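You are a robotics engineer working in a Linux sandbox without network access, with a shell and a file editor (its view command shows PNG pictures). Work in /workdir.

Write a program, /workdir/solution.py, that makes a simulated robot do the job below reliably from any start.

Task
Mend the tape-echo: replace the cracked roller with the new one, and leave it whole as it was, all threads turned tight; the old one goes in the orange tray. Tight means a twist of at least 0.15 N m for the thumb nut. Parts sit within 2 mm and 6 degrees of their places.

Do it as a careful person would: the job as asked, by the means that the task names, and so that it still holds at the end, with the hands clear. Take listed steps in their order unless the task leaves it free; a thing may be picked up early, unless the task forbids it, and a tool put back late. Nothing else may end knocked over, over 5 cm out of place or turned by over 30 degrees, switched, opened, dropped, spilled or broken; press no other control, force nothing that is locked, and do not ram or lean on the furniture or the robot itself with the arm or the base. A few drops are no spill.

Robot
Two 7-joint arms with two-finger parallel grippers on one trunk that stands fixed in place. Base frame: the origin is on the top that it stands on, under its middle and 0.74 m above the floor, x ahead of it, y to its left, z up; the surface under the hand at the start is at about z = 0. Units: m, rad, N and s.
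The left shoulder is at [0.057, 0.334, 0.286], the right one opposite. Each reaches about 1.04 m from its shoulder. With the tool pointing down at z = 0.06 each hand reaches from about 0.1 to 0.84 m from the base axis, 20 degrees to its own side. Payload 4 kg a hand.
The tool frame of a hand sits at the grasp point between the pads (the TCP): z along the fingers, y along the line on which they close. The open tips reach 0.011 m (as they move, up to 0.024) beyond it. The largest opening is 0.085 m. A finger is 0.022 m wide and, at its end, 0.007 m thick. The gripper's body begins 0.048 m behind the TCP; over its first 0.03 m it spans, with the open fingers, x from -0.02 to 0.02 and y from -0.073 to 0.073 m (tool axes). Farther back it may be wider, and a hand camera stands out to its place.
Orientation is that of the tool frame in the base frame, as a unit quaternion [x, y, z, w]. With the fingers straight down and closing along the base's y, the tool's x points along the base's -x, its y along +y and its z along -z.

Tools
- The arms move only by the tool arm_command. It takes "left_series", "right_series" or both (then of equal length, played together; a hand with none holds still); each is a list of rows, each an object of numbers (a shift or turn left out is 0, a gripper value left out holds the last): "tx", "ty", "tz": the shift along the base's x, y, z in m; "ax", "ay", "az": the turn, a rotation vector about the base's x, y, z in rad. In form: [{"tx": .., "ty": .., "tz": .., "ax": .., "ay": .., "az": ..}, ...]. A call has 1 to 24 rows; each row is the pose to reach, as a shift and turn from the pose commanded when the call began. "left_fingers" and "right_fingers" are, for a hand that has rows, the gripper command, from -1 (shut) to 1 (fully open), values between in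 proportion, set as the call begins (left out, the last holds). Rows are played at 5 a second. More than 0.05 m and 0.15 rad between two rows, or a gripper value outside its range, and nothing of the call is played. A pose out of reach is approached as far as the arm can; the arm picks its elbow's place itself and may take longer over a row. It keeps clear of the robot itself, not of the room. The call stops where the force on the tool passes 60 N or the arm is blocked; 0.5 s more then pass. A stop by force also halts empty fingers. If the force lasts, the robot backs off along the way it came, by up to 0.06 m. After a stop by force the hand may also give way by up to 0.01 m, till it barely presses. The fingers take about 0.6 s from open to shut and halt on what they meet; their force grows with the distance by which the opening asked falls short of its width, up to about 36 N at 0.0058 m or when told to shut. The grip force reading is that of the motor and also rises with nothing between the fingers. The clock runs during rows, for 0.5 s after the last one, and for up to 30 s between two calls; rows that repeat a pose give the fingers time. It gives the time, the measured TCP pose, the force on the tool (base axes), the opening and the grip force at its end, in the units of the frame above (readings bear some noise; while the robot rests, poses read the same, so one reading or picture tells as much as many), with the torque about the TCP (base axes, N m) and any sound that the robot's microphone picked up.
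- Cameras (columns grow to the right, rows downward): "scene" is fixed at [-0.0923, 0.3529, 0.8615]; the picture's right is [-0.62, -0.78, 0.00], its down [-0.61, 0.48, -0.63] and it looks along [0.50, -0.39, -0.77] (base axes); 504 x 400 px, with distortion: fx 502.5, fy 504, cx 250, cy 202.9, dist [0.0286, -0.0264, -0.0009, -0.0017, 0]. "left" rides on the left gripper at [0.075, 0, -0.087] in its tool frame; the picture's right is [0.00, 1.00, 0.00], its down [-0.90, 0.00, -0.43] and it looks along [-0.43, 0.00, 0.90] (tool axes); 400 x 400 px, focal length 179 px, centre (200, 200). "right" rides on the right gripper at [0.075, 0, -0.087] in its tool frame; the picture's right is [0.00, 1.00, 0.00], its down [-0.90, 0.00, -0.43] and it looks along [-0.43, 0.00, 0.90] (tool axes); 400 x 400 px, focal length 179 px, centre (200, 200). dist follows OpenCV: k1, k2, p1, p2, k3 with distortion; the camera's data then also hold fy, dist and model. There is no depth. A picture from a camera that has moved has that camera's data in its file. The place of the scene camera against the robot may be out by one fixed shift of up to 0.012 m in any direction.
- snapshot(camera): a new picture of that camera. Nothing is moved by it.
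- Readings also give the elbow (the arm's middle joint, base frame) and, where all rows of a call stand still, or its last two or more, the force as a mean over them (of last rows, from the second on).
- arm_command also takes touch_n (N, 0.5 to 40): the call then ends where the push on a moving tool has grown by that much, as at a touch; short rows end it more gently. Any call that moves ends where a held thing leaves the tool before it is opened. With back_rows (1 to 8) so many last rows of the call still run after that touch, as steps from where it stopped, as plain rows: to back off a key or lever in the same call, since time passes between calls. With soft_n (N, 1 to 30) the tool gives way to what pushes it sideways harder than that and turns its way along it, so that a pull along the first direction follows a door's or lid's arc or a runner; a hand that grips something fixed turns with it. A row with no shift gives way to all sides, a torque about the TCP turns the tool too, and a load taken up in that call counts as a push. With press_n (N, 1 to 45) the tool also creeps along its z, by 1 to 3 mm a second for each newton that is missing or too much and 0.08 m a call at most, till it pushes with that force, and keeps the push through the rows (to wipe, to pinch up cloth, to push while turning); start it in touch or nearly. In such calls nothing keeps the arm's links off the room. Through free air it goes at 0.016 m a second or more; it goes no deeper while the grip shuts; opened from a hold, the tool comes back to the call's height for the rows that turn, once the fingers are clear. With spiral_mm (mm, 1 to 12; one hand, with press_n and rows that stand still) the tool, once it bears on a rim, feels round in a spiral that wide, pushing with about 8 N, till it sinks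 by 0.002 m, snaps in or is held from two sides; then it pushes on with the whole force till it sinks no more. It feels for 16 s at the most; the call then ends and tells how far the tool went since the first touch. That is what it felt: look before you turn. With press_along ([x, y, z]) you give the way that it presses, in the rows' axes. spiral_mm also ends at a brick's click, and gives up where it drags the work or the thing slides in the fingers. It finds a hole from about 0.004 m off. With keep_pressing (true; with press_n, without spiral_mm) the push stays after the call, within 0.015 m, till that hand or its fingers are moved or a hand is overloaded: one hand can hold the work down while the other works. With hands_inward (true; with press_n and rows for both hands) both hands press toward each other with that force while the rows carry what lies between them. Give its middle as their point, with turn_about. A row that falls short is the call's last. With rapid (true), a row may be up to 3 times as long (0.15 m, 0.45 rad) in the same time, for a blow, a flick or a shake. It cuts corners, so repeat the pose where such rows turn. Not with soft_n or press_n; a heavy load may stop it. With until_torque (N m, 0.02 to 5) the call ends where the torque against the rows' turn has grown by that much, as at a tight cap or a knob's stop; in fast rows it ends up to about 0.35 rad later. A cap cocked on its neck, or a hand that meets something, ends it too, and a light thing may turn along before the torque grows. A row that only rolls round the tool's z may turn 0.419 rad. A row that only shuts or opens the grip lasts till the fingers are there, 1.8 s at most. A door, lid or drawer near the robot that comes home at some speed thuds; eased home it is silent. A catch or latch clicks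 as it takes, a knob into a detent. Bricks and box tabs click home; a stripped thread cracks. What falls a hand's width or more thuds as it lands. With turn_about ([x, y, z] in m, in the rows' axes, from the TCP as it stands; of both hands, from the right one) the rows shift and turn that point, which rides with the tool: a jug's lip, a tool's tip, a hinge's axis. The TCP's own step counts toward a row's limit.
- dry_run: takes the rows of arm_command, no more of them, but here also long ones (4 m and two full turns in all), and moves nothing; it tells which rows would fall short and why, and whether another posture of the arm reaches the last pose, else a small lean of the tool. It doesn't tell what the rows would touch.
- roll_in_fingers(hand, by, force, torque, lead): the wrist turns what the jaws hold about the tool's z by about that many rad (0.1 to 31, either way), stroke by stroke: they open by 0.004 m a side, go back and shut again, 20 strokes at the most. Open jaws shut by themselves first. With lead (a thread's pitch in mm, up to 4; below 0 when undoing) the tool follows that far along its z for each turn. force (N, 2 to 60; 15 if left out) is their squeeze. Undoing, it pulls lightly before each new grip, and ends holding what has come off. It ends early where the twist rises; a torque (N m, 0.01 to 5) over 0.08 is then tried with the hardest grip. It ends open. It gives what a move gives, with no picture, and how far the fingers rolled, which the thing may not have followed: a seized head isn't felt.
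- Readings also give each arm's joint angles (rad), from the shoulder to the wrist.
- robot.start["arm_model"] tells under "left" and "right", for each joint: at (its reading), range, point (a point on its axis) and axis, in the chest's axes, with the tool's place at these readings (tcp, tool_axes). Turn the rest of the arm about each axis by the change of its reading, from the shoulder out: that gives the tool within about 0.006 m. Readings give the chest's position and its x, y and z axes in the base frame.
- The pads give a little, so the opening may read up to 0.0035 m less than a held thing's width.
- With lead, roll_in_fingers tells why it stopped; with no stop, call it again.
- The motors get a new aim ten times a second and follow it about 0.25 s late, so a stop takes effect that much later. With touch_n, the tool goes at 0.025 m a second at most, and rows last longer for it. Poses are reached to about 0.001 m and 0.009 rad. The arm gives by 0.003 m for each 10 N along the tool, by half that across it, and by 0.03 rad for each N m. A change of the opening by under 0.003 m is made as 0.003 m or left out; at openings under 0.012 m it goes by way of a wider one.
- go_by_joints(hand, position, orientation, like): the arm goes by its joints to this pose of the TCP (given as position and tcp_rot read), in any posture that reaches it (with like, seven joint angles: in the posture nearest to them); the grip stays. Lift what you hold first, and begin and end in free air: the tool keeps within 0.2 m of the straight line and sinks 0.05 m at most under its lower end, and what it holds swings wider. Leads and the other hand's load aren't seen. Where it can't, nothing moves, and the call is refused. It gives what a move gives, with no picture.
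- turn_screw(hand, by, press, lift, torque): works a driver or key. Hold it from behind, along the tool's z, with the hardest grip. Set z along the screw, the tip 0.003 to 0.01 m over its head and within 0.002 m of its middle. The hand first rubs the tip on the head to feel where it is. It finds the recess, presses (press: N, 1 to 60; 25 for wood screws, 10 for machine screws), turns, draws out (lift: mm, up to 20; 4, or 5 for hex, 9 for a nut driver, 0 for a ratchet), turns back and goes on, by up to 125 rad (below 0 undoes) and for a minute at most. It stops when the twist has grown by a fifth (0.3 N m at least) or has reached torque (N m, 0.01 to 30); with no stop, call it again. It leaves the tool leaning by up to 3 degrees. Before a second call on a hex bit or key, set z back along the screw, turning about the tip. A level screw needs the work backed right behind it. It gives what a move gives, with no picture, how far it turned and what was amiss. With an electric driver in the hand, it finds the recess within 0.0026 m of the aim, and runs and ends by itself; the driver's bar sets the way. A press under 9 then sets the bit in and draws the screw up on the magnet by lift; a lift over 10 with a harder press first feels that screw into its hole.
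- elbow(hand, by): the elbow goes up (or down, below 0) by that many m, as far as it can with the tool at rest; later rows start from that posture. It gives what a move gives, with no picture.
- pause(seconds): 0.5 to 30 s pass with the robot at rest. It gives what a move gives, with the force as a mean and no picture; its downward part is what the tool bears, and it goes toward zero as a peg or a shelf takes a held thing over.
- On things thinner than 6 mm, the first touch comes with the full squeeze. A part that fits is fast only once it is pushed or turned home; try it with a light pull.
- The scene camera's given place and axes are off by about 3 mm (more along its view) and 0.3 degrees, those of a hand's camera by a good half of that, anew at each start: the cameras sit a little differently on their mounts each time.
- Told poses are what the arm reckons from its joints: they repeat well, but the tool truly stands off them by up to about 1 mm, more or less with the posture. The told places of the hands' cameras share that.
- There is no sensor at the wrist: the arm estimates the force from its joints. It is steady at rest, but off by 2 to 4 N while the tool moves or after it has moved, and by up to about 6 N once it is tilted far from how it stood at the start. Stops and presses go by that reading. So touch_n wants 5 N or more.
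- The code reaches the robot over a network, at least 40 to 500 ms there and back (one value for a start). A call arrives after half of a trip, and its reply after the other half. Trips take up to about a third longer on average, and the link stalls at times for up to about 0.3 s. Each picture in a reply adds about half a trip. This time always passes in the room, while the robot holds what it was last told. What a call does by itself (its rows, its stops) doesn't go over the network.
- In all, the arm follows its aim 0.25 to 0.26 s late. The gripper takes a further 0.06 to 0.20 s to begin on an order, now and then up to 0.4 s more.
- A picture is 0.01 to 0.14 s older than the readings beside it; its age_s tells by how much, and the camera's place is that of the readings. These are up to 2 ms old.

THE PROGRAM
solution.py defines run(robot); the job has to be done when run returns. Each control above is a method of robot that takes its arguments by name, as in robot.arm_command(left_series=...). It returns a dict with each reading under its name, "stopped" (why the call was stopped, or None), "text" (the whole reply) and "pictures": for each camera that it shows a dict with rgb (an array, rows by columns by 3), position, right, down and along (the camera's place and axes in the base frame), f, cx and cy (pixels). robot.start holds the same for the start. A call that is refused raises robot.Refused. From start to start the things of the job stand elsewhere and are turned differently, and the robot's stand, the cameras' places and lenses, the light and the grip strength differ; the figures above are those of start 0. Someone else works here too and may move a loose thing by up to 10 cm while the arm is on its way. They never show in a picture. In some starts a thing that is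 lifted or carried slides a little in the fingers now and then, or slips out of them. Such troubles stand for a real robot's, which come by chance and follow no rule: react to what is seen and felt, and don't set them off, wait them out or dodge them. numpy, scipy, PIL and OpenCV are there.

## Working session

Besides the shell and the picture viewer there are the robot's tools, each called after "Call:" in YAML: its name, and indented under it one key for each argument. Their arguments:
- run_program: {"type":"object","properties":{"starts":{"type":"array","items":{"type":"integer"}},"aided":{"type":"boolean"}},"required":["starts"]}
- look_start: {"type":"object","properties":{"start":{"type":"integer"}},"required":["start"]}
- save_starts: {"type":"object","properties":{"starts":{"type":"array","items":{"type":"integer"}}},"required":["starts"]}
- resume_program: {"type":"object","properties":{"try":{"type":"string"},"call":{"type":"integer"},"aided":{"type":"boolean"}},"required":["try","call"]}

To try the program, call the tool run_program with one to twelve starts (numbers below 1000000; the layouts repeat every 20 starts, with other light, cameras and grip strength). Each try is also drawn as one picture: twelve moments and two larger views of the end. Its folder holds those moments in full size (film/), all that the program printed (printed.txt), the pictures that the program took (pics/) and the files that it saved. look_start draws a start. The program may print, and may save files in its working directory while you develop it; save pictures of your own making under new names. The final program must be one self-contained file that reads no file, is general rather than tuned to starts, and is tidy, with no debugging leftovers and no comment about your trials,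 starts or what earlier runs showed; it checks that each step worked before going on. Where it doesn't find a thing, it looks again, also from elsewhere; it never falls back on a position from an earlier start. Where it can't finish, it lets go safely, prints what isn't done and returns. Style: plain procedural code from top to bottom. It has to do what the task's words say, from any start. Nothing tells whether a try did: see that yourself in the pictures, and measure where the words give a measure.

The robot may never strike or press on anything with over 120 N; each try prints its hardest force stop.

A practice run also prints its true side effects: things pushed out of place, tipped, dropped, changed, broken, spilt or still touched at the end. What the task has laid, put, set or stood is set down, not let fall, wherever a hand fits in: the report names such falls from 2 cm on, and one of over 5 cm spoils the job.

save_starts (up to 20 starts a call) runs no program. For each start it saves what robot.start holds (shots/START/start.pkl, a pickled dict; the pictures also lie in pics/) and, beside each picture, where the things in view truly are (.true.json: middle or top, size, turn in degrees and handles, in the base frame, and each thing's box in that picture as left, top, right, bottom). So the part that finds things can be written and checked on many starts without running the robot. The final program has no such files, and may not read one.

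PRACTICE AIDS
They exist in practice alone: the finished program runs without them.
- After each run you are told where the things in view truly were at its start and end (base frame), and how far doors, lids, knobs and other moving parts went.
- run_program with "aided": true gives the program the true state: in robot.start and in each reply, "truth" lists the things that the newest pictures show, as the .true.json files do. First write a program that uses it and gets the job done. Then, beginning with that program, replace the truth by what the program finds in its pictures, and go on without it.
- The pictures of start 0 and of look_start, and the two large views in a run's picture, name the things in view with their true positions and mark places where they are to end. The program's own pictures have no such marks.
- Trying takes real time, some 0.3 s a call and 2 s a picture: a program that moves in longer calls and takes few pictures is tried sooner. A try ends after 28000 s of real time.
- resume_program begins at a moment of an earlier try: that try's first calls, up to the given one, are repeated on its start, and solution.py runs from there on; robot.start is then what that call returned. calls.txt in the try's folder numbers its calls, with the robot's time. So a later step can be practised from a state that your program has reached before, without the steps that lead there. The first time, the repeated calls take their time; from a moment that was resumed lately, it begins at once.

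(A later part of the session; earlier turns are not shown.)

```bash
cd /workdir; ls; wc -l core.py; cat core.py
```

```text
core.py
e1.py
e2.py
e3.py
e4.py
e5.py
e6.py
e7.py
e8.py
e9.py
lib.py
mock.py
mont.py
pics
pk.py
runs
shots
solution.py
start0
t1.py
t2.py
t3.py
t4.py
tab.py
v
vis0.py
vis1.py
834 core.py
"""Mend the tape echo: open it, swap the cracked roller for the new one and close it again.

One hand does the work, with its own camera. A place is [x, y, floor, angle]: where a thing's
middle is, the height that it stands on, and the hand's yaw for it. Lengths are in m.
"""
import cv2
import numpy as np
from scipy.optimize import least_squares
from scipy.spatial.transform import Rotation
from scipy.special import erf

SIDE = {'left': 1, 'right': -1}
SHOULDER = np.array([0.057, 0.334, 0.286])
UNTANGLED = [0.0, 0.3, -0.6, 1.5, 0.2, 1.4, 2.4]
WIDE = 0.085

# The echo, in its own axes: x toward the knobs, y to the left.
BOARD, DECK, COVER_SEAT, NUT_SEAT, THREAD_START = 0.009, 0.059, 0.060, 0.098, 0.104
COVER_AT = (-0.012, 0.0)
STUDS = {'left nut': (-0.012, 0.082), 'right nut': (-0.012, -0.082)}
SPINDLE = (-0.0185, -0.045)
SPINDLE_YAW = np.radians(-27)  # the fingers pass between stud, capstan and heads
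STACK = {'old roller': 0.064, 'spacer': 0.076, 'cap': 0.082}
FITTINGS = [  # middle, half sizes, top
    ((0.0, 0.0), (0.085, 0.13), DECK),
    *[((0.059, y), (0.013, 0.013), 0.076) for y in (-0.07, 0.0, 0.07)],
    *[((-0.012, y), (0.004, 0.004), 0.110) for y in (-0.082, 0.082)],
    *[((-0.012, y), (0.007, 0.007), 0.080) for y in (-0.11, 0.11)],
    ((-0.002, 0.02), (0.008, 0.03), 0.080),
    ((-0.011, -0.045), (0.015, 0.004), 0.086),
    ((-0.0185, -0.042), (0.007, 0.022), 0.064),
]
PITCH = 0.001
THREAD_TURN = 39.0
STROKE = np.radians([-78, 243])
TIGHT = 0.22

# grip: the TCP's height over a held part's foot; lead: how far its pin stands over its seat;
# ring: the radius of the hole or hub that shows on top.
NUT = dict(kind='nut', width=0.024, height=0.014, grip=0.026, lead=0.006, ring=0.003)
ROLLER = dict(width=0.028, height=0.012, grip=0.025, lead=0.022, ring=0.007)
PARTS = {
    'left nut': NUT,
    'right nut': NUT,
    'old roller': dict(ROLLER, kind='old roller'),
    'new roller': dict(ROLLER, kind='new roller'),
    'spacer': dict(kind='spacer', width=0.018, height=0.006, grip=0.0245, lead=0.010, ring=0.0033),
    'cap': dict(kind='cap', width=0.0155, height=0.009, grip=0.0245, lead=0.004, ring=None),
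    'cover': dict(kind='cover', width=0.056, length=0.192, height=0.038, grip=0.036, lead=0.015),
    'tray': dict(kind='tray', width=0.09, length=0.08, height=0.024),
}

job = {}


class Mishap(Exception):
    """One attempt went wrong; the step can be tried again."""


class Trouble(Exception):
    """The job cannot be finished."""


# ---------------------------------------------------------------- geometry

def turned(angle):
    c, s = np.cos(angle), np.sin(angle)
    return np.array([[c, -s], [s, c]])


def nearest_turn(angle, near, period):
    return angle + period * np.round((near - angle) / period)


def apart(a, b):
    return np.linalg.norm(np.subtract(a[:2], b[:2]))


def on_echo(xy):
    return job['echo'][:2] + np.asarray(xy) @ turned(job['echo'][2]).T


def set_echo(cover):
    angle = nearest_turn(cover[3] - np.pi / 2, 0, np.pi)
    job['echo'] = np.append(cover[:2] - turned(angle) @ COVER_AT, angle)


def within_reach(xy, z, hand):
    """The point nearest to xy where the hand can point straight down at height z."""
    shoulder = SHOULDER * (1, SIDE[hand], 1)
    rise = z + 0.31 - shoulder[2]
    least, most = np.sqrt(np.maximum(np.array([0.277, 0.695]) ** 2 - rise ** 2, 0))
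    out = np.asarray(xy[:2]) - shoulder[:2]
    return shoulder[:2] + out * np.clip(np.linalg.norm(out), least, most) / np.linalg.norm(out)


def reaches(place, hand):
    return all(apart(within_reach(place, z, hand), place) < 0.002 for z in (place[2] + 0.025, 0.15))


def block_of(name, place):
    part = PARTS[name]
    half = np.array([part.get('length', part['width']), part['width']]) / 2
    return place[:2], half, place[3], place[2] + part['height']


def blocks(without):
    """What stands in the way, each as middle, half sizes, angle and top."""
    fixed = [(on_echo(xy), half, job['echo'][2], top) for xy, half, top in FITTINGS]
    return fixed + [block_of(name, place) for name, place in job['places'].items() if name != without]


def gap_to(block, xy):
    """How far the points lie outside a block, seen from above (below 0: inside)."""
    over = np.abs((xy - block[0]) @ turned(block[2])) - block[1]
    return np.linalg.norm(np.maximum(over, 0), axis=-1) + np.minimum(over.max(-1), 0)


def floor_at(xy, name):
    """The height that a loose thing comes to rest on at these points."""
    places, angle = job['places'], job['echo'][2]
    tops = [(on_echo((0.01, 0)), (0.145, 0.29), angle, BOARD), (on_echo((0, 0)), (0.085, 0.13), angle, DECK)]
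    if 'cover' in places and name != 'cover':
        tops.append(block_of('cover', places['cover']))
    if 'tray' in places and name != 'tray':
        tops.append((*block_of('tray', places['tray'])[:3], places['tray'][2] + 0.004))
    return np.max([np.where(gap_to(top, xy) < 0, top[3], 0.0) for top in tops], axis=0)


def opening_for(name):
    return min(PARTS[name]['width'] + (0.018 if name == 'cover' else 0.012), WIDE)


def crowding(name, place, obstacles):
    """0 where the part, and the open hand round it, keep clear of the obstacles; more the worse."""
    part, half_open = PARTS[name], opening_for(name) / 2
    points = []
    for y in np.arange(-0.07, 0.071, 0.005):
        rise = np.interp(abs(y) - half_open, [0.008, 0.011, 0.035], [-0.024, 0.005, 0.035])
        points += [(x, y, rise) for x in np.array([-1, 0, 1]) * (0.012 if rise < 0.01 else 0.018)]
    points += [(x, y, 0.06) for x in (-0.1, -0.075, -0.05) for y in (-0.03, 0, 0.03)]
    points += [(x, y, -part['grip']) for x in np.linspace(-0.5, 0.5, 21) * part.get('length', part['width'])
               for y in np.array([-0.5, 0, 0.5]) * part['width']]
    points = np.array(points)
    xy = place[:2] + points[:, :2] @ turned(place[3]).T
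    z = place[2] + part['grip'] + points[:, 2]
    return sum(np.sum(np.maximum(0.007 - gap_to(block, xy[z < block[3] - 0.002]), 0) ** 2) for block in obstacles)


def roomiest_yaw(name, place):
    leaflet = [(on_echo((0.3, 0)), (0.13 - 0.36 * z, 0.3), job['echo'][2], z + 0.03) for z in (0, 0.03, 0.06, 0.09)]
    obstacles = blocks(name) + leaflet
    yaws = job['echo'][2] + SIDE[job['hand']] * np.radians(np.arange(-75, 211, 15))
    return min(yaws, key=lambda yaw: crowding(name, np.append(place[:3], yaw), obstacles) + 1e-6 * abs(yaw))


def free_spot(name, hands):
    """Where to lay a part aside: on the deck's front if it fits there, else on the board."""
    obstacles = blocks(name) + job['shunned']
    if PARTS[name] is NUT:
        cover = job['seats']['cover']
        obstacles += [(cover[:2], (0.096, 0.032), cover[3], NUT_SEAT), (cover[:2], (0.016, 0.08), cover[3], NUT_SEAT)]
    side = -SIDE[job['worker']]
    deck = [(x, y) for x in np.arange(-0.066, -0.03, 0.005) for y in np.arange(-0.11, 0.111, 0.005)]
    board = [(x, s * y) for x in np.arange(-0.1, 0.1, 0.01) for y in np.arange(0.18, 0.26, 0.01) for s in (1, -1)]
    deck.sort(key=lambda xy: apart(on_echo(xy), job['aim'][job['hand']]) + 3 * xy[0])
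    board.sort(key=lambda xy: apart(xy, (-0.07, side * 0.21)))
    for xy in board if name == 'cover' else deck + board:
        spot = np.array([*on_echo(xy), floor_at(on_echo(xy), name), job['echo'][2]])
        if all(reaches(spot, hand) for hand in hands) and crowding(name, spot, obstacles) == 0:
            return spot
    raise Trouble(f'there is no room to lay the {name} down')


# ---------------------------------------------------------------- seeing

def look():
    """A picture from the hand's camera, with the camera's place corrected."""
    hand = job['hand']
    picture = dict(job['robot'].snapshot(camera=hand)['pictures'][hand])
    return corrected(picture, job['camera error'][hand])


def heading(picture):
    return np.arctan2(picture['down'][1], picture['down'][0])


def corrected(picture, error):
    return dict(picture, position=picture['position'] + np.append(turned(heading(picture)) @ error[:2], error[2]))


def grid(middle, half, cell):
    steps = np.arange(-round(half / cell), round(half / cell) + 1) * cell
    return np.stack(np.meshgrid(middle[0] + steps, middle[1] + steps, indexing='ij'), -1)


def pixels_of(picture, xy, z):
    ray = np.dstack([xy, np.full(xy.shape[:2], z)]) - picture['position']
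    depth = np.maximum(ray @ picture['along'], 1e-3)
    column = picture['cx'] - 0.5 + picture['f'] * (ray @ picture['right']) / depth
    row = picture['cy'] - 0.5 + picture['f'] * (ray @ picture['down']) / depth
    return column.astype(np.float32), row.astype(np.float32)


def from_above(picture, xy, z):
    """The picture's colours at a grid of points on the level z."""
    rgb = np.asarray(picture['rgb'], np.float32)
    return cv2.remap(rgb, *pixels_of(picture, xy, z), cv2.INTER_LINEAR, borderMode=cv2.BORDER_REPLICATE)


def stripes(xy, angle, scale, blur):
    """The three white stripes along the cover."""
    along, across = np.moveaxis(xy @ turned(angle) / scale, -1, 0)
    ends = 1 + erf((0.055 - np.abs(along)) / blur)
    return ends * sum(np.exp(-((across - offset) / blur) ** 2) for offset in (-0.007, 0, 0.007))


def standardised(values):
    return (values - values.mean()) / (values.std() + 1e-6)


def fit_stripes(picture, near, z, half):
    """The stripes' middle, angle and seeming scale on the level z, and how well they match (up to 1)."""
    xy, window = grid(near, half + 0.07, 0.001), grid((0, 0), 0.07, 0.001)
    grey = from_above(picture, xy, z).mean(2)
    matches = []
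    for angle in np.radians(np.arange(0, 180, 4)):
        inside = (np.abs(window @ turned(angle)) < (0.066, 0.022)).all(2)
        pattern = np.zeros(inside.shape, np.float32)
        pattern[inside] = standardised(stripes(window[inside], angle, 1, 0.002))
        box = np.float32(inside / inside.sum())
        spread = cv2.matchTemplate(grey ** 2, box, cv2.TM_CCORR) - cv2.matchTemplate(grey, box, cv2.TM_CCORR) ** 2
        match = cv2.matchTemplate(grey, pattern * box, cv2.TM_CCORR) / np.sqrt(np.abs(spread) + 25)
        i, j = np.unravel_index(match.argmax(), match.shape)
        matches.append((match[i, j], *xy[i + 70, j + 70], angle))
    _, x, y, angle = max(matches)
    xy = grid((0, 0), 0.063, 0.0005)[:, 96:-96] @ turned(angle).T + (x, y)
    grey = standardised(from_above(picture, xy, z).mean(2))
    fit = least_squares(lambda q: (standardised(stripes(xy - q[:2], *q[2:])) - grey).ravel(),
                        [x, y, angle, 1, 0.0018], x_scale=[0.001, 0.001, 0.01, 0.01, 0.001], max_nfev=30)
    return fit.x[:2], fit.x[2], fit.x[3], 1 - np.mean(fit.fun ** 2) / 2


def see_cover(picture, near, floor, half):
    xy, angle, scale, match = fit_stripes(picture, near, floor + PARTS['cover']['height'], half)
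    if match > 0.8 and abs(scale - 1) < 0.07:
        return match - abs(scale - 1), np.array([*xy, floor, angle])


def see_tray(picture, near, floor, half):
    xy = grid(near, half + 0.07, 0.001)
    red, green, blue = np.moveaxis(np.log(from_above(picture, xy, floor + 0.014) + 8), -1, 0)
    orange = np.uint8((red - green > 0.55) & (green - blue > 0.35))
    orange = cv2.morphologyEx(orange, cv2.MORPH_OPEN, np.ones((3, 3), np.uint8))
    outlines = cv2.findContours(orange, cv2.RETR_EXTERNAL, cv2.CHAIN_APPROX_SIMPLE)[0]
    for outline in sorted(outlines, key=cv2.contourArea, reverse=True):
        (column, row), sides, _ = cv2.minAreaRect(outline)
        if 70 < min(sides) and max(sides) < 115 and cv2.contourArea(outline) > 0.6 * np.prod(sides):
            return 1.0, np.array([*(xy[0, 0] + np.array([row, column]) * 0.001), floor, job['echo'][2]])


def edges(shades, cell):
    """Each point's edge as a vector at twice its angle, of a length that levels off at 1."""
    gx, gy = np.gradient(cv2.GaussianBlur(shades, (0, 0), 0.0005 / cell), cell * 1000, axis=(0, 1))
    xx, yy, xy = (gx * gx).mean(2), (gy * gy).mean(2), (gx * gy).mean(2)
    strength = np.sqrt(xx + yy) + 1e-6
    return np.dstack([xx - yy, 2 * xy]) / (strength * (strength + 0.1))[..., None]


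def shifted(image, by):
    matrix = np.array([[1, 0, -by[1]], [0, 1, -by[0]]], float)
    return cv2.warpAffine(image, matrix, image.shape[::-1], borderMode=cv2.BORDER_REPLICATE)


def ring_colour(shades, inner, outer, cell):
    """Brightness, redness and yellowness (all as logarithms) of a ring round each point."""
    radius = np.linalg.norm(grid((0, 0), outer, cell), axis=2)
    ring = np.float32((radius >= inner) & (radius <= outer))
    red, green, blue = np.moveaxis(cv2.filter2D(shades, -1, ring / ring.sum()), -1, 0)
    return (red + green + blue) / 3, red - green, green - blue


def coloured_like(part, shades, cell):
    radius = part['width'] / 2
    light, red, yellow = ring_colour(shades, 0.65 * radius, 0.88 * radius, cell)
    _, _, hub_yellow = ring_colour(shades, 0.28 * radius, 0.45 * radius, cell)
    grey = (red > -0.1) & (red < 0.26) & (yellow < 0.36)
    return {
        'nut': grey & (light > 3.9) & (hub_yellow < yellow + 0.15),
        'cap': red - yellow > 0.4,
        'spacer': (red > 0.18) & (yellow - red > 0.25),
        'new roller': grey & (hub_yellow > yellow + 0.15),
        'old roller': (red > 0.24) & (hub_yellow > yellow + 0.1),
    }[part['kind']]


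def round_scores(picture, part, xy, floor, cell):
    """How well the part would fit the picture with its middle at each point: outline, ring and colour."""
    shades = np.log(from_above(picture, xy, floor + part['height']) + 8)
    top, foot = edges(shades, cell), edges(np.log(from_above(picture, xy, floor) + 8), cell)
    to_camera = picture['position'][:2] - xy
    outline = ring = 0
    for angle in np.arange(32) * np.pi / 16:
        out, radial = turned(angle)[:, 0], np.float32(turned(2 * angle)[:, 0])
        rim = out * part['width'] / 2 / cell
        outline += np.where(to_camera @ out > 0, shifted(foot @ radial, rim), shifted(top @ radial, rim)) / 32
        if part['ring']:
            ring += shifted(top @ radial, out * part['ring'] / cell) / 32
    score = (2 * outline + ring) / 3 if part['ring'] else outline
    return score * coloured_like(part, shades, cell)


def see_round(picture, name, near, floor, half):
    part, wide = PARTS[name], half > 0.05
    cell = 0.001 if wide else 0.0004
    xy = grid(near, half + part['width'] / 2, cell)
    score = round_scores(picture, part, xy, floor, cell) * (np.abs(xy - near[:2]).max(2) <= half)
    if wide:
        column, row = pixels_of(picture, xy, floor + part['height'])
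        score *= (floor_at(xy, name) == floor) & (np.abs(column - 200) < 192) & (row > 8) & (row < 215)
        for block in blocks(name) + job['shunned']:
            score *= (block[3] < floor + 0.005) | (gap_to(block, xy) > 0) | (block[1][1] > 0.04)
    best = np.unravel_index(score.argmax(), score.shape)
< truncated lines 353-451 >
...if apart(xy, aim()) > 0.012 or abs(yaw - aim()[3]) > 0.1:
        high = max(clear_height(xy), z)
        if aim()[2] < high - 0.003:
            move(at_height(high))
        move([*xy[:2], high, yaw], opening)
        if high == z:
            return
    move([*xy[:2], z, yaw], opening)


def park():
    side = SIDE[job['hand']]
    move(at_height(max(aim()[2], 0.25)))
    move([0.36, side * 0.25, 0.34, 0])
    move([0.38, side * 0.52, 0.36, side * 1.1])


def change_hands():
    park()
    job['hand'] = 'left' if job['hand'] == 'right' else 'right'
    move([0.33, SIDE[job['hand']] * 0.17, 0.3, 0])


# ---------------------------------------------------------------- finding, taking and laying

def close_in(name, place):
    """Hover over a thing till two looks in a row agree on its place. None if it is not there."""
    part = PARTS[name]
    hover = part['height'] + {'cover': 0.062, 'tray': 0.1}.get(name, 0.045)
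    opening = None if job['held'] else opening_for(name) + (0.011 if name == 'cover' else 0.004)
    for looks in range(5):
        travel(place, place[2] + hover, place[3], opening)
        seen = see(look(), name, place, [place[2]], 0.04 if name == 'tray' else 0.018)
        if seen is None:
            return None
        seen[3] = nearest_turn(seen[3], place[3], np.pi) if name == 'cover' else place[3]
        if looks and apart(seen, place) < (0.004 if name == 'tray' else 0.0012):
            return seen
        place = seen


def with_yaw(name, place, last):
    """The place, with the yaw to take the thing by."""
    seat, side = job['seats'].get(name), SIDE[job['hand']]
    if name == 'tray':
        yaw = job['echo'][2]
    elif name == 'cover':
        yaw = nearest_turn(nearest_turn(place[3], last[3], np.pi), side * 1.4, 2 * np.pi)
    elif seat is not None and apart(place, seat) < 0.005 and place[2] > DECK:
        yaw = seat[3]
    else:
        yaw = roomiest_yaw(name, place)
    return np.append(place[:3], yaw)


def lookouts(near):
    posts = [on_echo((x, y)) for x in (0.13, -0.01) for y in (0, 0.15, -0.15, 0.3, -0.3)]
    posts.sort(key=lambda post: apart(post, near))
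    above = np.array([min(near[0] + 0.04, on_echo((0.13, 0))[0]), near[1]])
    return [above] + posts[:3] + [above] + posts[3:]


def locate(name):
    """Find a thing and hover over it, looking round from several places if it is not where it was."""
    last = job['places'].get(name)
    known = [] if last is None else [last]
    if last is not None and name in job['seats'] and 0 < apart(last, job['seats'][name]) < 0.02:
        known.append(job['seats'][name])
    for source in known + lookouts(on_echo((0.1, 0)) if last is None else last):
        place = source
        if len(source) == 2:
            travel(within_reach(source, 0.17, job['hand']), 0.17, 0, None if job['held'] else WIDE)
            place = scan(look(), name)
            if place is None:
                continue
        if not reaches(place, job['hand']):
            other = 'left' if job['hand'] == 'right' else 'right'
            if job['held'] or not reaches(place, other):
                continue
            change_hands()
        place = close_in(name, with_yaw(name, place, last))
        if place is not None:
            job['places'][name] = place
            return place
    raise Trouble(f'the {name} was not found')


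def grip(name, place):
    level = place[2] + PARTS[name]['grip']
    move([*place[:2], level + 0.02, place[3]], opening_for(name))
    if feel([*place[:2], level, place[3]], 10) > level + 0.003:
        raise Mishap(f'the fingers met something on the way to the {name}')
    fingers(0)
    if not holds(name):
        fingers(opening_for(name))
        raise Mishap(f'the fingers missed the {name}')


def pick(name):
    place = locate(name)
    grip(name, place)
    job['held'] = name
    move(at_height(aim()[2] + 0.028), step=0.01)


def release(place):
    name, job['held'] = job['held'], None
    job['places'][name] = place
    fingers(opening_for(name))
    move(at_height(aim()[2] + 0.03))


def lay(spot):
    """Set the held part down on a spot and let go of it."""
    name = job['held']
    level = spot[2] + PARTS[name]['grip']
    travel(spot, level + 0.018, spot[3])
    for _ in range(2):
        if feel([*spot[:2], level - 0.008, spot[3]], 7) < level + 0.009:
            return release(spot)
    job['shunned'].append(block_of(name, spot))
    raise Mishap(f'something is in the way under the {name}')


def lay_aside(name):
    lay(free_spot(name, {job['hand'], job['worker']}))


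def bring(name, deliver):
    """Pick a part up wherever it lies and deliver it; after a mishap, find it and begin again."""
    for _ in range(6):
        try:
            if job['held'] != name:
                pick(name)
            if job['hand'] == job['worker']:
                return deliver(name)
            lay_aside(name)
            change_hands()
        except Mishap as mishap:
            print(f'Trying again: {mishap}.')
            recover(name)
    raise Trouble(f'the {name} could not be brought to its place')


def recover(name):
    """Get clear, and put down a part that is still held so that it is gripped afresh."""
    for _ in range(3):
        try:
            move(at_height(max(aim()[2], clear_height(aim()))), step=0.02)
            if job['held']:
                lay_aside(name)
            return
        except Mishap as mishap:
            print(f'Trying again: {mishap}.')
    raise Trouble('the hand could not get clear')


# ---------------------------------------------------------------- the steps of the job

def spread_arms():
    """Bring both arms, in a plain posture, to where their cameras overlook the table."""
    for hand, side in SIDE.items():
        job['hand'] = hand
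        job['aim'][hand] = measured()
        joints = reading('joint angles')
        if abs(joints[0]) > 1.5 or joints[6] < 0:
            move([0.38, side * max(0.28, side * aim()[1]), 0.40, aim()[3]])
            job['reading'] = job['robot'].go_by_joints(hand=hand, position=[0.38, side * 0.25, 0.40],
                                                       orientation=[0, 1, 0, 0], like=UNTANGLED)
            job['aim'][hand] = measured()
    for hand, side in SIDE.items():
        job['hand'] = hand
        move([0.33, side * 0.17, 0.32, 0], WIDE)


def find_echo():
    """Find the echo by its cover, and the tray and the new roller beside it."""
    for x, y, z in [(0.33, 0.17, 0.32), (0.40, 0.15, 0.38), (0.34, 0.3, 0.34)]:
        pictures = []
        for hand, side in SIDE.items():
            job['hand'] = hand
            move([x, side * y, z, 0])
            pictures.append(look())
        hits = [see_cover(picture, picture['position'] + (0.07, 0, 0), COVER_SEAT, 0.24) for picture in pictures]
        if any(hits):
            break
    else:
        raise Trouble('the echo was not found')
    cover = max(filter(None, hits), key=lambda hit: hit[0])[1]
    set_echo(cover)
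    job['places']['cover'] = cover
    for name in ('tray', 'new roller'):
        for picture in pictures:
            place = scan(picture, name)
            if place is not None:
                job['places'].setdefault(name, place)
    job['worker'] = 'left' if cover[1] > 0 else 'right'
    job['hand'] = 'right' if cover[1] > 0 else 'left'
    park()
    job['hand'] = job['worker']


def calibrate():
    """Look at the cover from three sides: that tells where it is, and how the camera really sits."""
    hand, cover = job['hand'], job['places']['cover']
    z = COVER_SEAT + PARTS['cover']['height']
    pictures = []
    for quarter in (2, 1, 0):
        travel(cover, 0.16, job['echo'][2] + SIDE[hand] * quarter * np.pi / 2, WIDE)
        pictures.append(look())
    error = np.zeros(3)
    for _ in range(3):
        middles, angles, scales, matches = zip(*[fit_stripes(corrected(p, error), cover, z, 0.015) for p in pictures])
        if min(matches) < 0.7:
            raise Trouble('the cover cannot be made out from close by')
        system = np.vstack([np.hstack([np.eye(2), -turned(heading(p))]) for p in pictures])
        solution = np.linalg.lstsq(system, np.ravel(middles), rcond=None)[0]
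        error += [*solution[2:], (pictures[0]['position'][2] - z) * (2 / (scales[0] + scales[2]) - 1)]
    job['camera error'][hand] = error
    set_echo(np.array([*solution[:2], COVER_SEAT, np.mean(angles)]))
    note_seats()
    job['places'].update({name: job['seats'][name] for name in ('cover', *STUDS)})


def note_seats():
    angle = job['echo'][2]
    job['seats']['cover'] = np.array([*on_echo(COVER_AT), COVER_SEAT, angle + SIDE[job['worker']] * np.pi / 2])
    for name, stud in STUDS.items():
        job['seats'][name] = np.array([*on_echo(stud), NUT_SEAT, angle])


def stroke_ends():
    """The least and the greatest yaw of a stroke at a nut."""
    return np.sort(STROKE * SIDE[job['hand']])


def stroke(yaw, opening):
    """Turn the hand about a stud to this yaw; a gripped nut is followed along its thread."""
    rise = 0 if opening else PITCH * (yaw - aim()[3]) / (2 * np.pi)
    start = measured()[3]
    move([*aim()[:2], aim()[2] + rise, yaw], opening, wait=2)
    if not opening and not holds('left nut'):
        raise Trouble('the fingers lost their hold on a nut')
    return abs(measured()[3] - start)


def comes_off():
    """A light pull on the gripped nut: does it follow?"""
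    start = aim()
    if feel(at_height(start[2] + 0.005), 8, step=0.002) > start[2] + 0.003:
        return True
    move(start)
    return False


def unscrew(name):
    low, high = stroke_ends()
    place = locate(name)
    travel(place, 0.15, low)
    grip(name, np.append(place[:3], low))
    done = 0
    for _ in range(12):
        done += stroke(high, 0)
        if done > THREAD_TURN - 1.5 and comes_off():
            job['held'] = name
            job['seats'][name] = np.array([*place[:2], THREAD_START, place[3]])
            return
        stroke(low, opening_for(name))
        move(at_height(min(aim()[2], THREAD_START + NUT['grip'])))
    raise Trouble(f'the {name} does not come off')


def take_nut_off(name):
    unscrew(name)
    bring(name, lay_aside)


def take_cover_off():
    cover = locate('cover')
    set_echo(cover)
    note_seats()
    for name in STUDS:
        job['seats'][name][2] = THREAD_START
    job['seats']['cover'] = cover
    bring('cover', lay_aside)
    for name, floor in STACK.items():
        job['places'][name] = job['seats'][name] = np.array([*on_echo(SPINDLE), floor, job['echo'][2] + SPINDLE_YAW])
    job['seats']['new roller'] = job['seats']['old roller']


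def put_in_tray(name):
    tray = locate('tray')
    lay(np.append([*tray[:2], tray[2] + 0.004], tray[3]))
    if apart(locate(name), tray) > 0.035:
        raise Mishap('the old roller is not in the tray')


def lower_onto_pin(name, seat):
    """Bring the held part down over its pin, feeling for the hole if it lands on the pin's end."""
    part = PARTS[name]
    level = seat[2] + part['grip']
    travel(seat, level + part['lead'] + 0.01, seat[3])
    if feel([*seat[:2], level - 0.005, seat[3]], 7) > level + 0.0015:
        move(aim(), press_n=9, spiral_mm=5)
    if measured()[2] > level + part['lead'] - 0.002:
        raise Mishap(f'the {name} does not go onto its pin')


def check_seated(name):
    seat = job['seats'][name]
    release(seat)
    place = close_in(name, seat)
    if place is None or apart(place, seat) > 0.003:
        raise Mishap(f'the {name} is not in its seat')
    return place


def seat_part(name):
    lower_onto_pin(name, job['seats'][name])
    check_seated(name)


def press_cap_on(name):
    seat = job['seats'][name]
    level = seat[2] + PARTS[name]['grip']
    travel(seat, level + 0.014, seat[3])
    feel([*seat[:2], level - 0.012, seat[3]], 20, step=0.002)
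    if 'snap' not in job['reading']['text']:
        move(aim(), press_n=20, spiral_mm=5)
    if 'snap' not in job['reading']['text']:
        raise Mishap('the cap did not snap home')
    check_seated(name)


def start_nut(name):
    low, high = stroke_ends()
    lower_onto_pin(name, np.append(job['seats'][name][:3], high))
    move(at_height(aim()[2] - 0.0015))
    stroke(low, 0)
    move(at_height(aim()[2] + 0.001))
    if comes_off():
        raise Mishap(f'the {name} did not catch its thread')
    job['held'] = None
    job['places'][name] = job['seats'][name]


def screw_nut_on(name):
    low, high = stroke_ends()
    bring(name, start_nut)
    done = high - low
    for _ in range(10):
        if done < THREAD_TURN - 0.5:
            stroke(high, opening_for(name))
            done += stroke(max(low, high - (THREAD_TURN - done)), 0)
    stroke((low + high) / 2, opening_for(name))
    for _ in range(3):
        job['reading'] = job['robot'].roll_in_fingers(hand=job['hand'], by=10, torque=TIGHT, lead=PITCH * 1000)
        job['aim'][job['hand']] = measured()
        if 'torque asked' in (job['reading']['stopped'] or ''):
            break
    else:
        raise Trouble(f'the {name} does not get tight')
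    job['seats'][name][2] = NUT_SEAT
    job['held'] = name
    try:
        check_seated(name)
    except Mishap as mishap:
        raise Trouble(str(mishap)) from mishap


def hands_clear():
    if job['held']:
        feel(at_height(0.02), 7, step=0.02)
        job['held'] = None
    fingers(min(reading('finger_gap') + 0.012, WIDE))
    move(at_height(max(aim()[2], 0.25)))


STEPS = [
    ('spread the arms', spread_arms),
    ('find the echo', find_echo),
    ('measure the echo', calibrate),
    ('take the left nut off', take_nut_off, 'left nut'),
    ('take the right nut off', take_nut_off, 'right nut'),
    ('take the cover off', take_cover_off),
    ('take the cap off', bring, 'cap', lay_aside),
    ('take the spacer off', bring, 'spacer', lay_aside),
    ('put the cracked roller in the tray', bring, 'old roller', put_in_tray),
    ('put the new roller on', bring, 'new roller', seat_part),
    ('put the spacer back', bring, 'spacer', seat_part),
    ('press the cap on', bring, 'cap', press_cap_on),
    ('put the cover back', bring, 'cover', seat_part),
    ('screw the left nut on', screw_nut_on, 'left nut'),
    ('screw the right nut on', screw_nut_on, 'right nut'),
]


def run(robot):
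    job.clear()
    job.update({'robot': robot, 'reading': robot.start, 'hand': 'left', 'held': None, 'aim': {}, 'places': {},
                'seats': {}, 'shunned': [], 'camera error': {hand: np.zeros(3) for hand in SIDE}})
    for index, (_, step, *arguments) in enumerate(STEPS):
        try:
            step(*arguments)
        except (Trouble, Mishap, robot.Refused) as trouble:
            print(f'Stopped: {trouble}. Not done:', ', '.join(rest[0] for rest in STEPS[index:]) + '.')
            break
    else:
        print('The echo is mended.')
    try:
        hands_clear()
    except (Mishap, robot.Refused) as trouble:
        print(f'The hand could not be drawn back: {trouble}.')
```

```bash
cd /workdir; cat lib.py; cat pk.py; cat mock.py
```

```text
import numpy as np, cv2, pickle, json, time
from scipy.spatial.transform import Rotation as Rot

DOWN = Rot.from_quat([0, 1, 0, 0])
SIDE = {'left': 1, 'right': -1}
S = {'aim': {}, 'k': 0}

def keep(r):
    S['n'] = S.get('n', 0) + 1
    S.setdefault('t0', r['clock'])
    if S['n'] > S.get('maxn', 150) or r['clock'] - S['t0'] > S.get('maxt', 300): raise SystemExit('budget')
    S['last'] = r
    if 'truth' in r: S['truth'] = r['truth']
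    return r

def begin(robot):
    S['robot'] = robot
    keep(robot.start)
    for h in SIDE: sync(h)

def pos(h): return np.array(S['last'][h + '_position'], float)
def rot(h): return Rot.from_quat(S['last'][h + '_tcp_rot'])
def gap(h): return S['last'][h + '_finger_gap']
def q7(h): return S['last'][h + '_joint angles'][6]
def yaw(h):
    x = rot(h).apply([-1, 0, 0])
    a = np.arctan2(x[1], x[0])
    guess = SIDE[h] * (2.0 - q7(h))
    return a + 2 * np.pi * np.round((guess - a) / (2 * np.pi))
def tilt(h): return (rot(h) * DOWN.inv() * Rot.from_rotvec([0, 0, -yaw(h)])).as_rotvec()
def sync(h): S['aim'][h] = np.r_[pos(h), yaw(h)]
def g(w): return float(np.clip(w / 0.085 * 2 - 1, -1, 1))

def brief(h, tag=''):
    r = S['last']
    print(f"[{r['clock']:.1f} {time.time()%10000:.0f}] {tag} {h[0]} p={np.round(pos(h),4).tolist()} e={np.round((pos(h)-S['aim'][h][:3])*1000,1).tolist()} yaw={np.degrees(yaw(h)):.1f}/{np.degrees(S['aim'][h][3]):.1f} t={np.round(np.degrees(tilt(h)[:2]),1).tolist()} q7={q7(h)} el={np.round(r[h+'_elbow'],2).tolist()} F={r[h+'_force']} Mz={r[h+'_moment'][2]} gap={gap(h)} ff={r[h+'_finger_force']}", end=' ')
    skip = ('left_', 'right_', 'chest', 'clock', 'left joints', 'right joints')
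    print([l for l in r['text'].split('\n') if not l.startswith(skip)] or '')

def series(h, ways, step, turn, wait=0, hold=0):
    a = S['aim'][h]; prev = a; out = [np.zeros(4)] * wait
    for w in ways:
        w = np.array(w, float); d = w - prev
        n = max(1, int(np.ceil(max(np.linalg.norm(d[:3]) / step, abs(d[3]) / turn))))
        out += [prev + d * (i + 1) / n - a for i in range(n)]
        prev = w
    out += [out[-1]] * hold
    return [dict(tx=float(r[0]), ty=float(r[1]), tz=float(r[2]), az=float(r[3])) for r in out], prev

def go(h, *ways, fingers=None, step=0.045, turn=0.14, wait=0, hold=0, tag='', **kw):
    if kw.get('rapid'): turn = 0.41
    rows, end = series(h, ways, step, turn, wait, hold)
    assert len(rows) <= 24, len(rows)
    a = {h + '_series': rows}
    if fingers is not None: a[h + '_fingers'] = fingers
    try:
        r = keep(S['robot'].arm_command(**a, **kw))
    except S['robot'].Refused as e:
        print('REFUSED', e)
        r = keep(S['robot'].arm_command(**a, **kw, rapid=True))
    S['aim'][h] = end
    brief(h, tag)
    if r['stopped'] or 'press_n' in kw or 'soft_n' in kw: sync(h)
    elif 'out of reach' in r['text']: raise SystemExit('fell short')
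    return r

def by(h, dx=0, dy=0, dz=0, da=0): return S['aim'][h] + [dx, dy, dz, da]

def snap(cam, name=''):
    r = S['robot'].snapshot(camera=cam)
    if 'truth' in r: S['truth'] = r['truth']
    p = r['pictures'][cam]
    S['k'] += 1
    pickle.dump((p, r.get('truth'), {k: v for k, v in S['last'].items() if k not in ('pictures',)}), open(f"s{S['k']:03d}_{cam}_{name}.pkl", 'wb'))
    return p

def things(name): return [t for t in S['truth'] if t['name'] == name]
def tr(*names):
    for t in S['truth']:
        if any(n in t['name'] for n in names): print('   T', t['name'], t.get('centre'), t.get('yaw'), t.get('tilt'), t.get('size'), t.get('foot_top_z'))

NATURAL = [0.0, 0.3, -0.6, 1.5, 0.2, 1.4, 2.4]
def both(a, b, fingers=None):
    rows = {}
    for h, w in (('left', a), ('right', b)):
        d = np.array(w) - S['aim'][h]
        rows[h] = d
    n = max(int(np.ceil(max(np.linalg.norm(d[:3]) / 0.045, abs(d[3]) / 0.14, 1))) for d in rows.values())
    keep(S['robot'].arm_command(**{h + '_series': [dict(zip(('tx', 'ty', 'tz', 'az'), map(float, d * (i + 1) / n))) for i in range(n)] for h, d in rows.items()}))
    for h in SIDE: S['aim'][h] = S['aim'][h] + rows[h]; brief(h, 'both')

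def untangle():
    for h, s in SIDE.items():
        q = S['last'][h + '_joint angles']
        if abs(q[0]) > 1.5 or q[6] < 0:
            go(h, [0.38, s * max(0.28, s * pos(h)[1]), 0.40, S['aim'][h][3]], tag='rise')
            try:
                keep(S['robot'].go_by_joints(hand=h, position=[0.38, s * 0.25, 0.40], orientation=[0, 1, 0, 0], like=NATURAL))
            except S['robot'].Refused as e:
                print('REFUSED', e)
            sync(h); brief(h, 'joints'); print(S['last'][h + '_joint angles'])
import pickle,glob,numpy as np
from PIL import Image, ImageDraw
def load(run,pat='*'): return [(f,)+pickle.load(open(f,'rb')) for f in sorted(glob.glob(f'runs/{run}*/s{pat}.pkl'))]
def mont(items,out,sc=2,cols=3,crop=None,rot=True):
    ims=[]
    for name,rgb in items:
        im=Image.fromarray(np.ascontiguousarray(rgb))
        if rot: im=im.rotate(180)
        if crop: im=im.crop(crop)
        im=im.resize((int(im.width*sc),int(im.height*sc)),Image.BICUBIC)
        ImageDraw.Draw(im).text((3,3),name,fill=(255,255,0)); ims.append(im)
    w=max(i.width for i in ims); h=max(i.height for i in ims)
    W=Image.new('RGB',(w*cols,h*((len(ims)+cols-1)//cols)))
    for k,i in enumerate(ims): W.paste(i,((k%cols)*w,(k//cols)*h))
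    W.save(out)
import cv2
def proj(p,X):
    d=np.asarray(X,float)-p['position']
    z=d@p['along']
    return np.stack([p['cx']+p['f']*(d@p['right'])/z, p['cy']+p.get('fy',p['f'])*(d@p['down'])/z],-1)
def rect(p,c,z,half,res,off=-0.5):
    xs=np.arange(half[0],-half[0],-res); ys=np.arange(half[1],-half[1],-res)
    X=np.stack(np.broadcast_arrays(c[0]+xs[:,None],c[1]+ys[None,:],z),-1)
    uv=(proj(p,X)+off).astype(np.float32)
    return cv2.remap(p['rgb'],uv[...,0],uv[...,1],cv2.INTER_CUBIC)
def grid(im,half,res,step=0.01):
    im=im.copy()
    for x in np.arange(-0.2,0.2,step):
        for y in np.arange(-0.2,0.2,step):
            cv2.circle(im,(int(round((half[1]-y)/res)),int(round((half[0]-x)/res))),1 if abs(x)+abs(y)>1e-6 else 3,(0,255,255),-1)
    return im
import sys, pickle, json, os, numpy as np, importlib.util, tempfile
from scipy.spatial.transform import Rotation as Rot
class Refused(Exception): pass
class Mock:
    Refused = Refused
    def __init__(s, k):
        s.start = pickle.load(open(f'/workdir/shots/{k}/start.pkl', 'rb'))
        s.start['truth'] = json.load(open(f'/workdir/shots/{k}/pics/000_scene.true.json'))['things']
        s.st = dict(s.start); s.st['text'] = ''; s.n = 0
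    def arm_command(s, **kw):
        s.n += 1; s.st = dict(s.st); n = 0
        for h, sg in (('left', 1), ('right', -1)):
            rows = kw.get(h + '_series')
            if not rows: continue
            n = len(rows); assert 1 <= n <= 24
            A = np.array([[0] * 6] + [[r.get(k, 0) for k in ('tx', 'ty', 'tz', 'ax', 'ay', 'az')] for r in rows]); D = np.diff(A, axis=0)
            m = 3 if kw.get('rapid') else 1
            for d in D:
                assert np.linalg.norm(d[:3]) <= 0.05 * m, d
                assert np.linalg.norm(d[3:]) <= 0.15 * m or (np.linalg.norm(d[:5]) < 0.001 and abs(d[5]) <= 0.419), d
            p = np.array(s.st[h + '_position']) + A[-1, :3]; s.st[h + '_position'] = list(p)
            d = np.linalg.norm(p + [0, 0, 0.31] - np.array([0.057, 0.334 * sg, 0.286]))
            if not 0.265 < d < 0.71: print('!!!! REACH', h, p, d)
            s.st[h + '_tcp_rot'] = list((Rot.from_rotvec(A[-1, 3:]) * Rot.from_quat(s.st[h + '_tcp_rot'])).as_quat())
            q = list(s.st[h + '_joint angles']); q[6] = round(q[6] - sg * A[-1, 5], 3); s.st[h + '_joint angles'] = q
            if h + '_fingers' in kw: s.st[h + '_finger_gap'] = max(0.0235, (kw[h + '_fingers'] + 1) / 2 * 0.085)
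        s.st['clock'] += 0.7 + 0.2 * n
        return s.st
    def snapshot(s, camera): return dict(pictures=s.start['pictures'], truth=s.start['truth'], stopped=None, text='')
    def __getattr__(s, k): return lambda **kw: s.st
spec = importlib.util.spec_from_file_location('sol', '/workdir/solution.py'); m = importlib.util.module_from_spec(spec); spec.loader.exec_module(m)
os.chdir(tempfile.mkdtemp())
r = Mock(int(sys.argv[1])); m.run(r); print('calls', r.n, 'clock', r.st['clock'])
```

```bash
cd /workdir; sed -n 285,430p core.py; python3 -c "import ast;ast.parse(open('core.py').read())"; nproc; free -g
```

```text
    light, red, yellow = ring_colour(shades, 0.65 * radius, 0.88 * radius, cell)
    _, _, hub_yellow = ring_colour(shades, 0.28 * radius, 0.45 * radius, cell)
    grey = (red > -0.1) & (red < 0.26) & (yellow < 0.36)
    return {
        'nut': grey & (light > 3.9) & (hub_yellow < yellow + 0.15),
        'cap': red - yellow > 0.4,
        'spacer': (red > 0.18) & (yellow - red > 0.25),
        'new roller': grey & (hub_yellow > yellow + 0.15),
        'old roller': (red > 0.24) & (hub_yellow > yellow + 0.1),
    }[part['kind']]


def round_scores(picture, part, xy, floor, cell):
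    """How well the part would fit the picture with its middle at each point: outline, ring and colour."""
    shades = np.log(from_above(picture, xy, floor + part['height']) + 8)
    top, foot = edges(shades, cell), edges(np.log(from_above(picture, xy, floor) + 8), cell)
    to_camera = picture['position'][:2] - xy
    outline = ring = 0
    for angle in np.arange(32) * np.pi / 16:
        out, radial = turned(angle)[:, 0], np.float32(turned(2 * angle)[:, 0])
        rim = out * part['width'] / 2 / cell
        outline += np.where(to_camera @ out > 0, shifted(foot @ radial, rim), shifted(top @ radial, rim)) / 32
        if part['ring']:
            ring += shifted(top @ radial, out * part['ring'] / cell) / 32
    score = (2 * outline + ring) / 3 if part['ring'] else outline
    return score * coloured_like(part, shades, cell)


def see_round(picture, name, near, floor, half):
    part, wide = PARTS[name], half > 0.05
    cell = 0.001 if wide else 0.0004
    xy = grid(near, half + part['width'] / 2, cell)
    score = round_scores(picture, part, xy, floor, cell) * (np.abs(xy - near[:2]).max(2) <= half)
    if wide:
        column, row = pixels_of(picture, xy, floor + part['height'])
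        score *= (floor_at(xy, name) == floor) & (np.abs(column - 200) < 192) & (row > 8) & (row < 215)
        for block in blocks(name) + job['shunned']:
            score *= (block[3] < floor + 0.005) | (gap_to(block, xy) > 0) | (block[1][1] > 0.04)
    best = np.unravel_index(score.argmax(), score.shape)
    if score[best] > 0.25:
        return score[best], np.array([*xy[best], floor, 0.0])


def see(picture, name, near, floors, half):
    """The place of a thing within half of near, on one of these floors, or None."""
    if name in ('cover', 'tray'):
        found = [(see_cover if name == 'cover' else see_tray)(picture, near, floor, half) for floor in floors]
    else:
        found = [see_round(picture, name, near, floor, half) for floor in floors]
    return max(filter(None, found), key=lambda hit: hit[0], default=(0, None))[1]


def scan(picture, name):
    """The place of a thing anywhere in the picture, or None."""
    height = picture['position'][2]
    middle = picture['position'][:2] + 0.2 * height * turned(heading(picture))[:, 0]
    half = 0.65 * height
    floors = [BOARD] if name == 'tray' else np.unique(floor_at(grid(middle, half, 0.01), name))
    return see(picture, name, middle, floors, half)


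# ---------------------------------------------------------------- moving

def reading(what):
    return job['reading'][f"{job['hand']}_{what}"]


def measured():
    """The TCP's position and yaw; the wrist's joint tells which full turn the yaw is in."""
    x, y, _ = Rotation.from_quat(reading('tcp_rot')).apply([-1, 0, 0])
    roughly = SIDE[job['hand']] * (2.0 - reading('joint angles')[6])
    return np.append(reading('position'), nearest_turn(np.arctan2(y, x), roughly, 2 * np.pi))


def aim():
    return job['aim'][job['hand']]


def holds(name):
    return -0.005 < reading('finger_gap') - PARTS[name]['width'] < 0.003


def move(goal, opening=None, step=0.045, wait=0, **options):
    """Go straight to [x, y, z, yaw], the tool upright. Returns why the move was stopped, if it was."""
    hand, change = job['hand'], np.subtract(goal, aim())
    lean = np.cross(Rotation.from_quat(reading('tcp_rot')).apply([0, 0, 1]), [0, 0, -1])[:2]
    if abs(change[3]) > 0.5:
        options['rapid'] = True
    if abs(change[3]) > 0.5 or not change.any():
        lean *= 0
    whole = np.r_[change[:3], lean, change[3]]
    turn = 0.41 if 'rapid' in options else 0.14
    count = int(np.ceil(max(np.linalg.norm(whole[:3]) / step, np.linalg.norm(whole[3:]) / turn, 1)))
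    count = min(count, 24 - wait)
    shares = [0] * wait + [(i + 1) / count for i in range(count)]
    options[hand + '_series'] = [dict(zip(('tx', 'ty', 'tz', 'ax', 'ay', 'az'), (whole * s).tolist())) for s in shares]
    if opening is not None:
        options[hand + '_fingers'] = 2 * opening / WIDE - 1
    job['reading'] = job['robot'].arm_command(**options)

    # Rows count from the commanded pose, which is not told: keep an estimate of it.
    stopped, miss = job['reading']['stopped'], measured() - goal
    job['aim'][hand] = goal + miss * (1 if stopped or np.linalg.norm(miss[:3]) > 0.003 else 0.25)
    if job['held'] and not holds(job['held']):
        name, job['held'] = job['held'], None
        job['places'][name] = np.array([*aim()[:2], floor_at(aim()[:2], name), aim()[3]])
        raise Mishap(f'the {name} slipped out of the fingers')
    if 'touch_n' not in options and 'press_n' not in options and (stopped or np.linalg.norm(miss[:3]) > 0.012):
        raise Mishap(f'the arm did not get there ({stopped or "out of reach"})')
    return stopped


def at_height(z):
    return np.array([*aim()[:2], z, aim()[3]])


def fingers(opening):
    move(aim(), opening, wait=1)


def feel(goal, force, step=0.004):
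    """Go slowly till the tool meets something. Returns the height reached."""
    move(goal, step=step, touch_n=force)
    return measured()[2]


def clear_height(xy):
    """The lowest height at which the hand and what it holds pass over everything on the way to xy."""
    name = job['held']
    if name in (None, 'cover'):
        return 0.158 if name else 0.15
    way = np.linspace(aim()[:2], xy[:2], 60)
    tops = [block[3] for block in blocks(name) if gap_to(block, way).min() < 0.03]
    return max(tops + [BOARD]) + 0.012 + PARTS[name]['grip']


def travel(xy, z, yaw, opening=None):
    if apart(xy, aim()) > 0.012 or abs(yaw - aim()[3]) > 0.1:
        high = max(clear_height(xy), z)
        if aim()[2] < high - 0.003:
            move(at_height(high))
        move([*xy[:2], high, yaw], opening)
        if high == z:
            return
    move([*xy[:2], z, yaw], opening)

2
               total        used        free      shared  buff/cache   available
Mem:               3           0           3           0           0           3
Swap:              0           0           0
```

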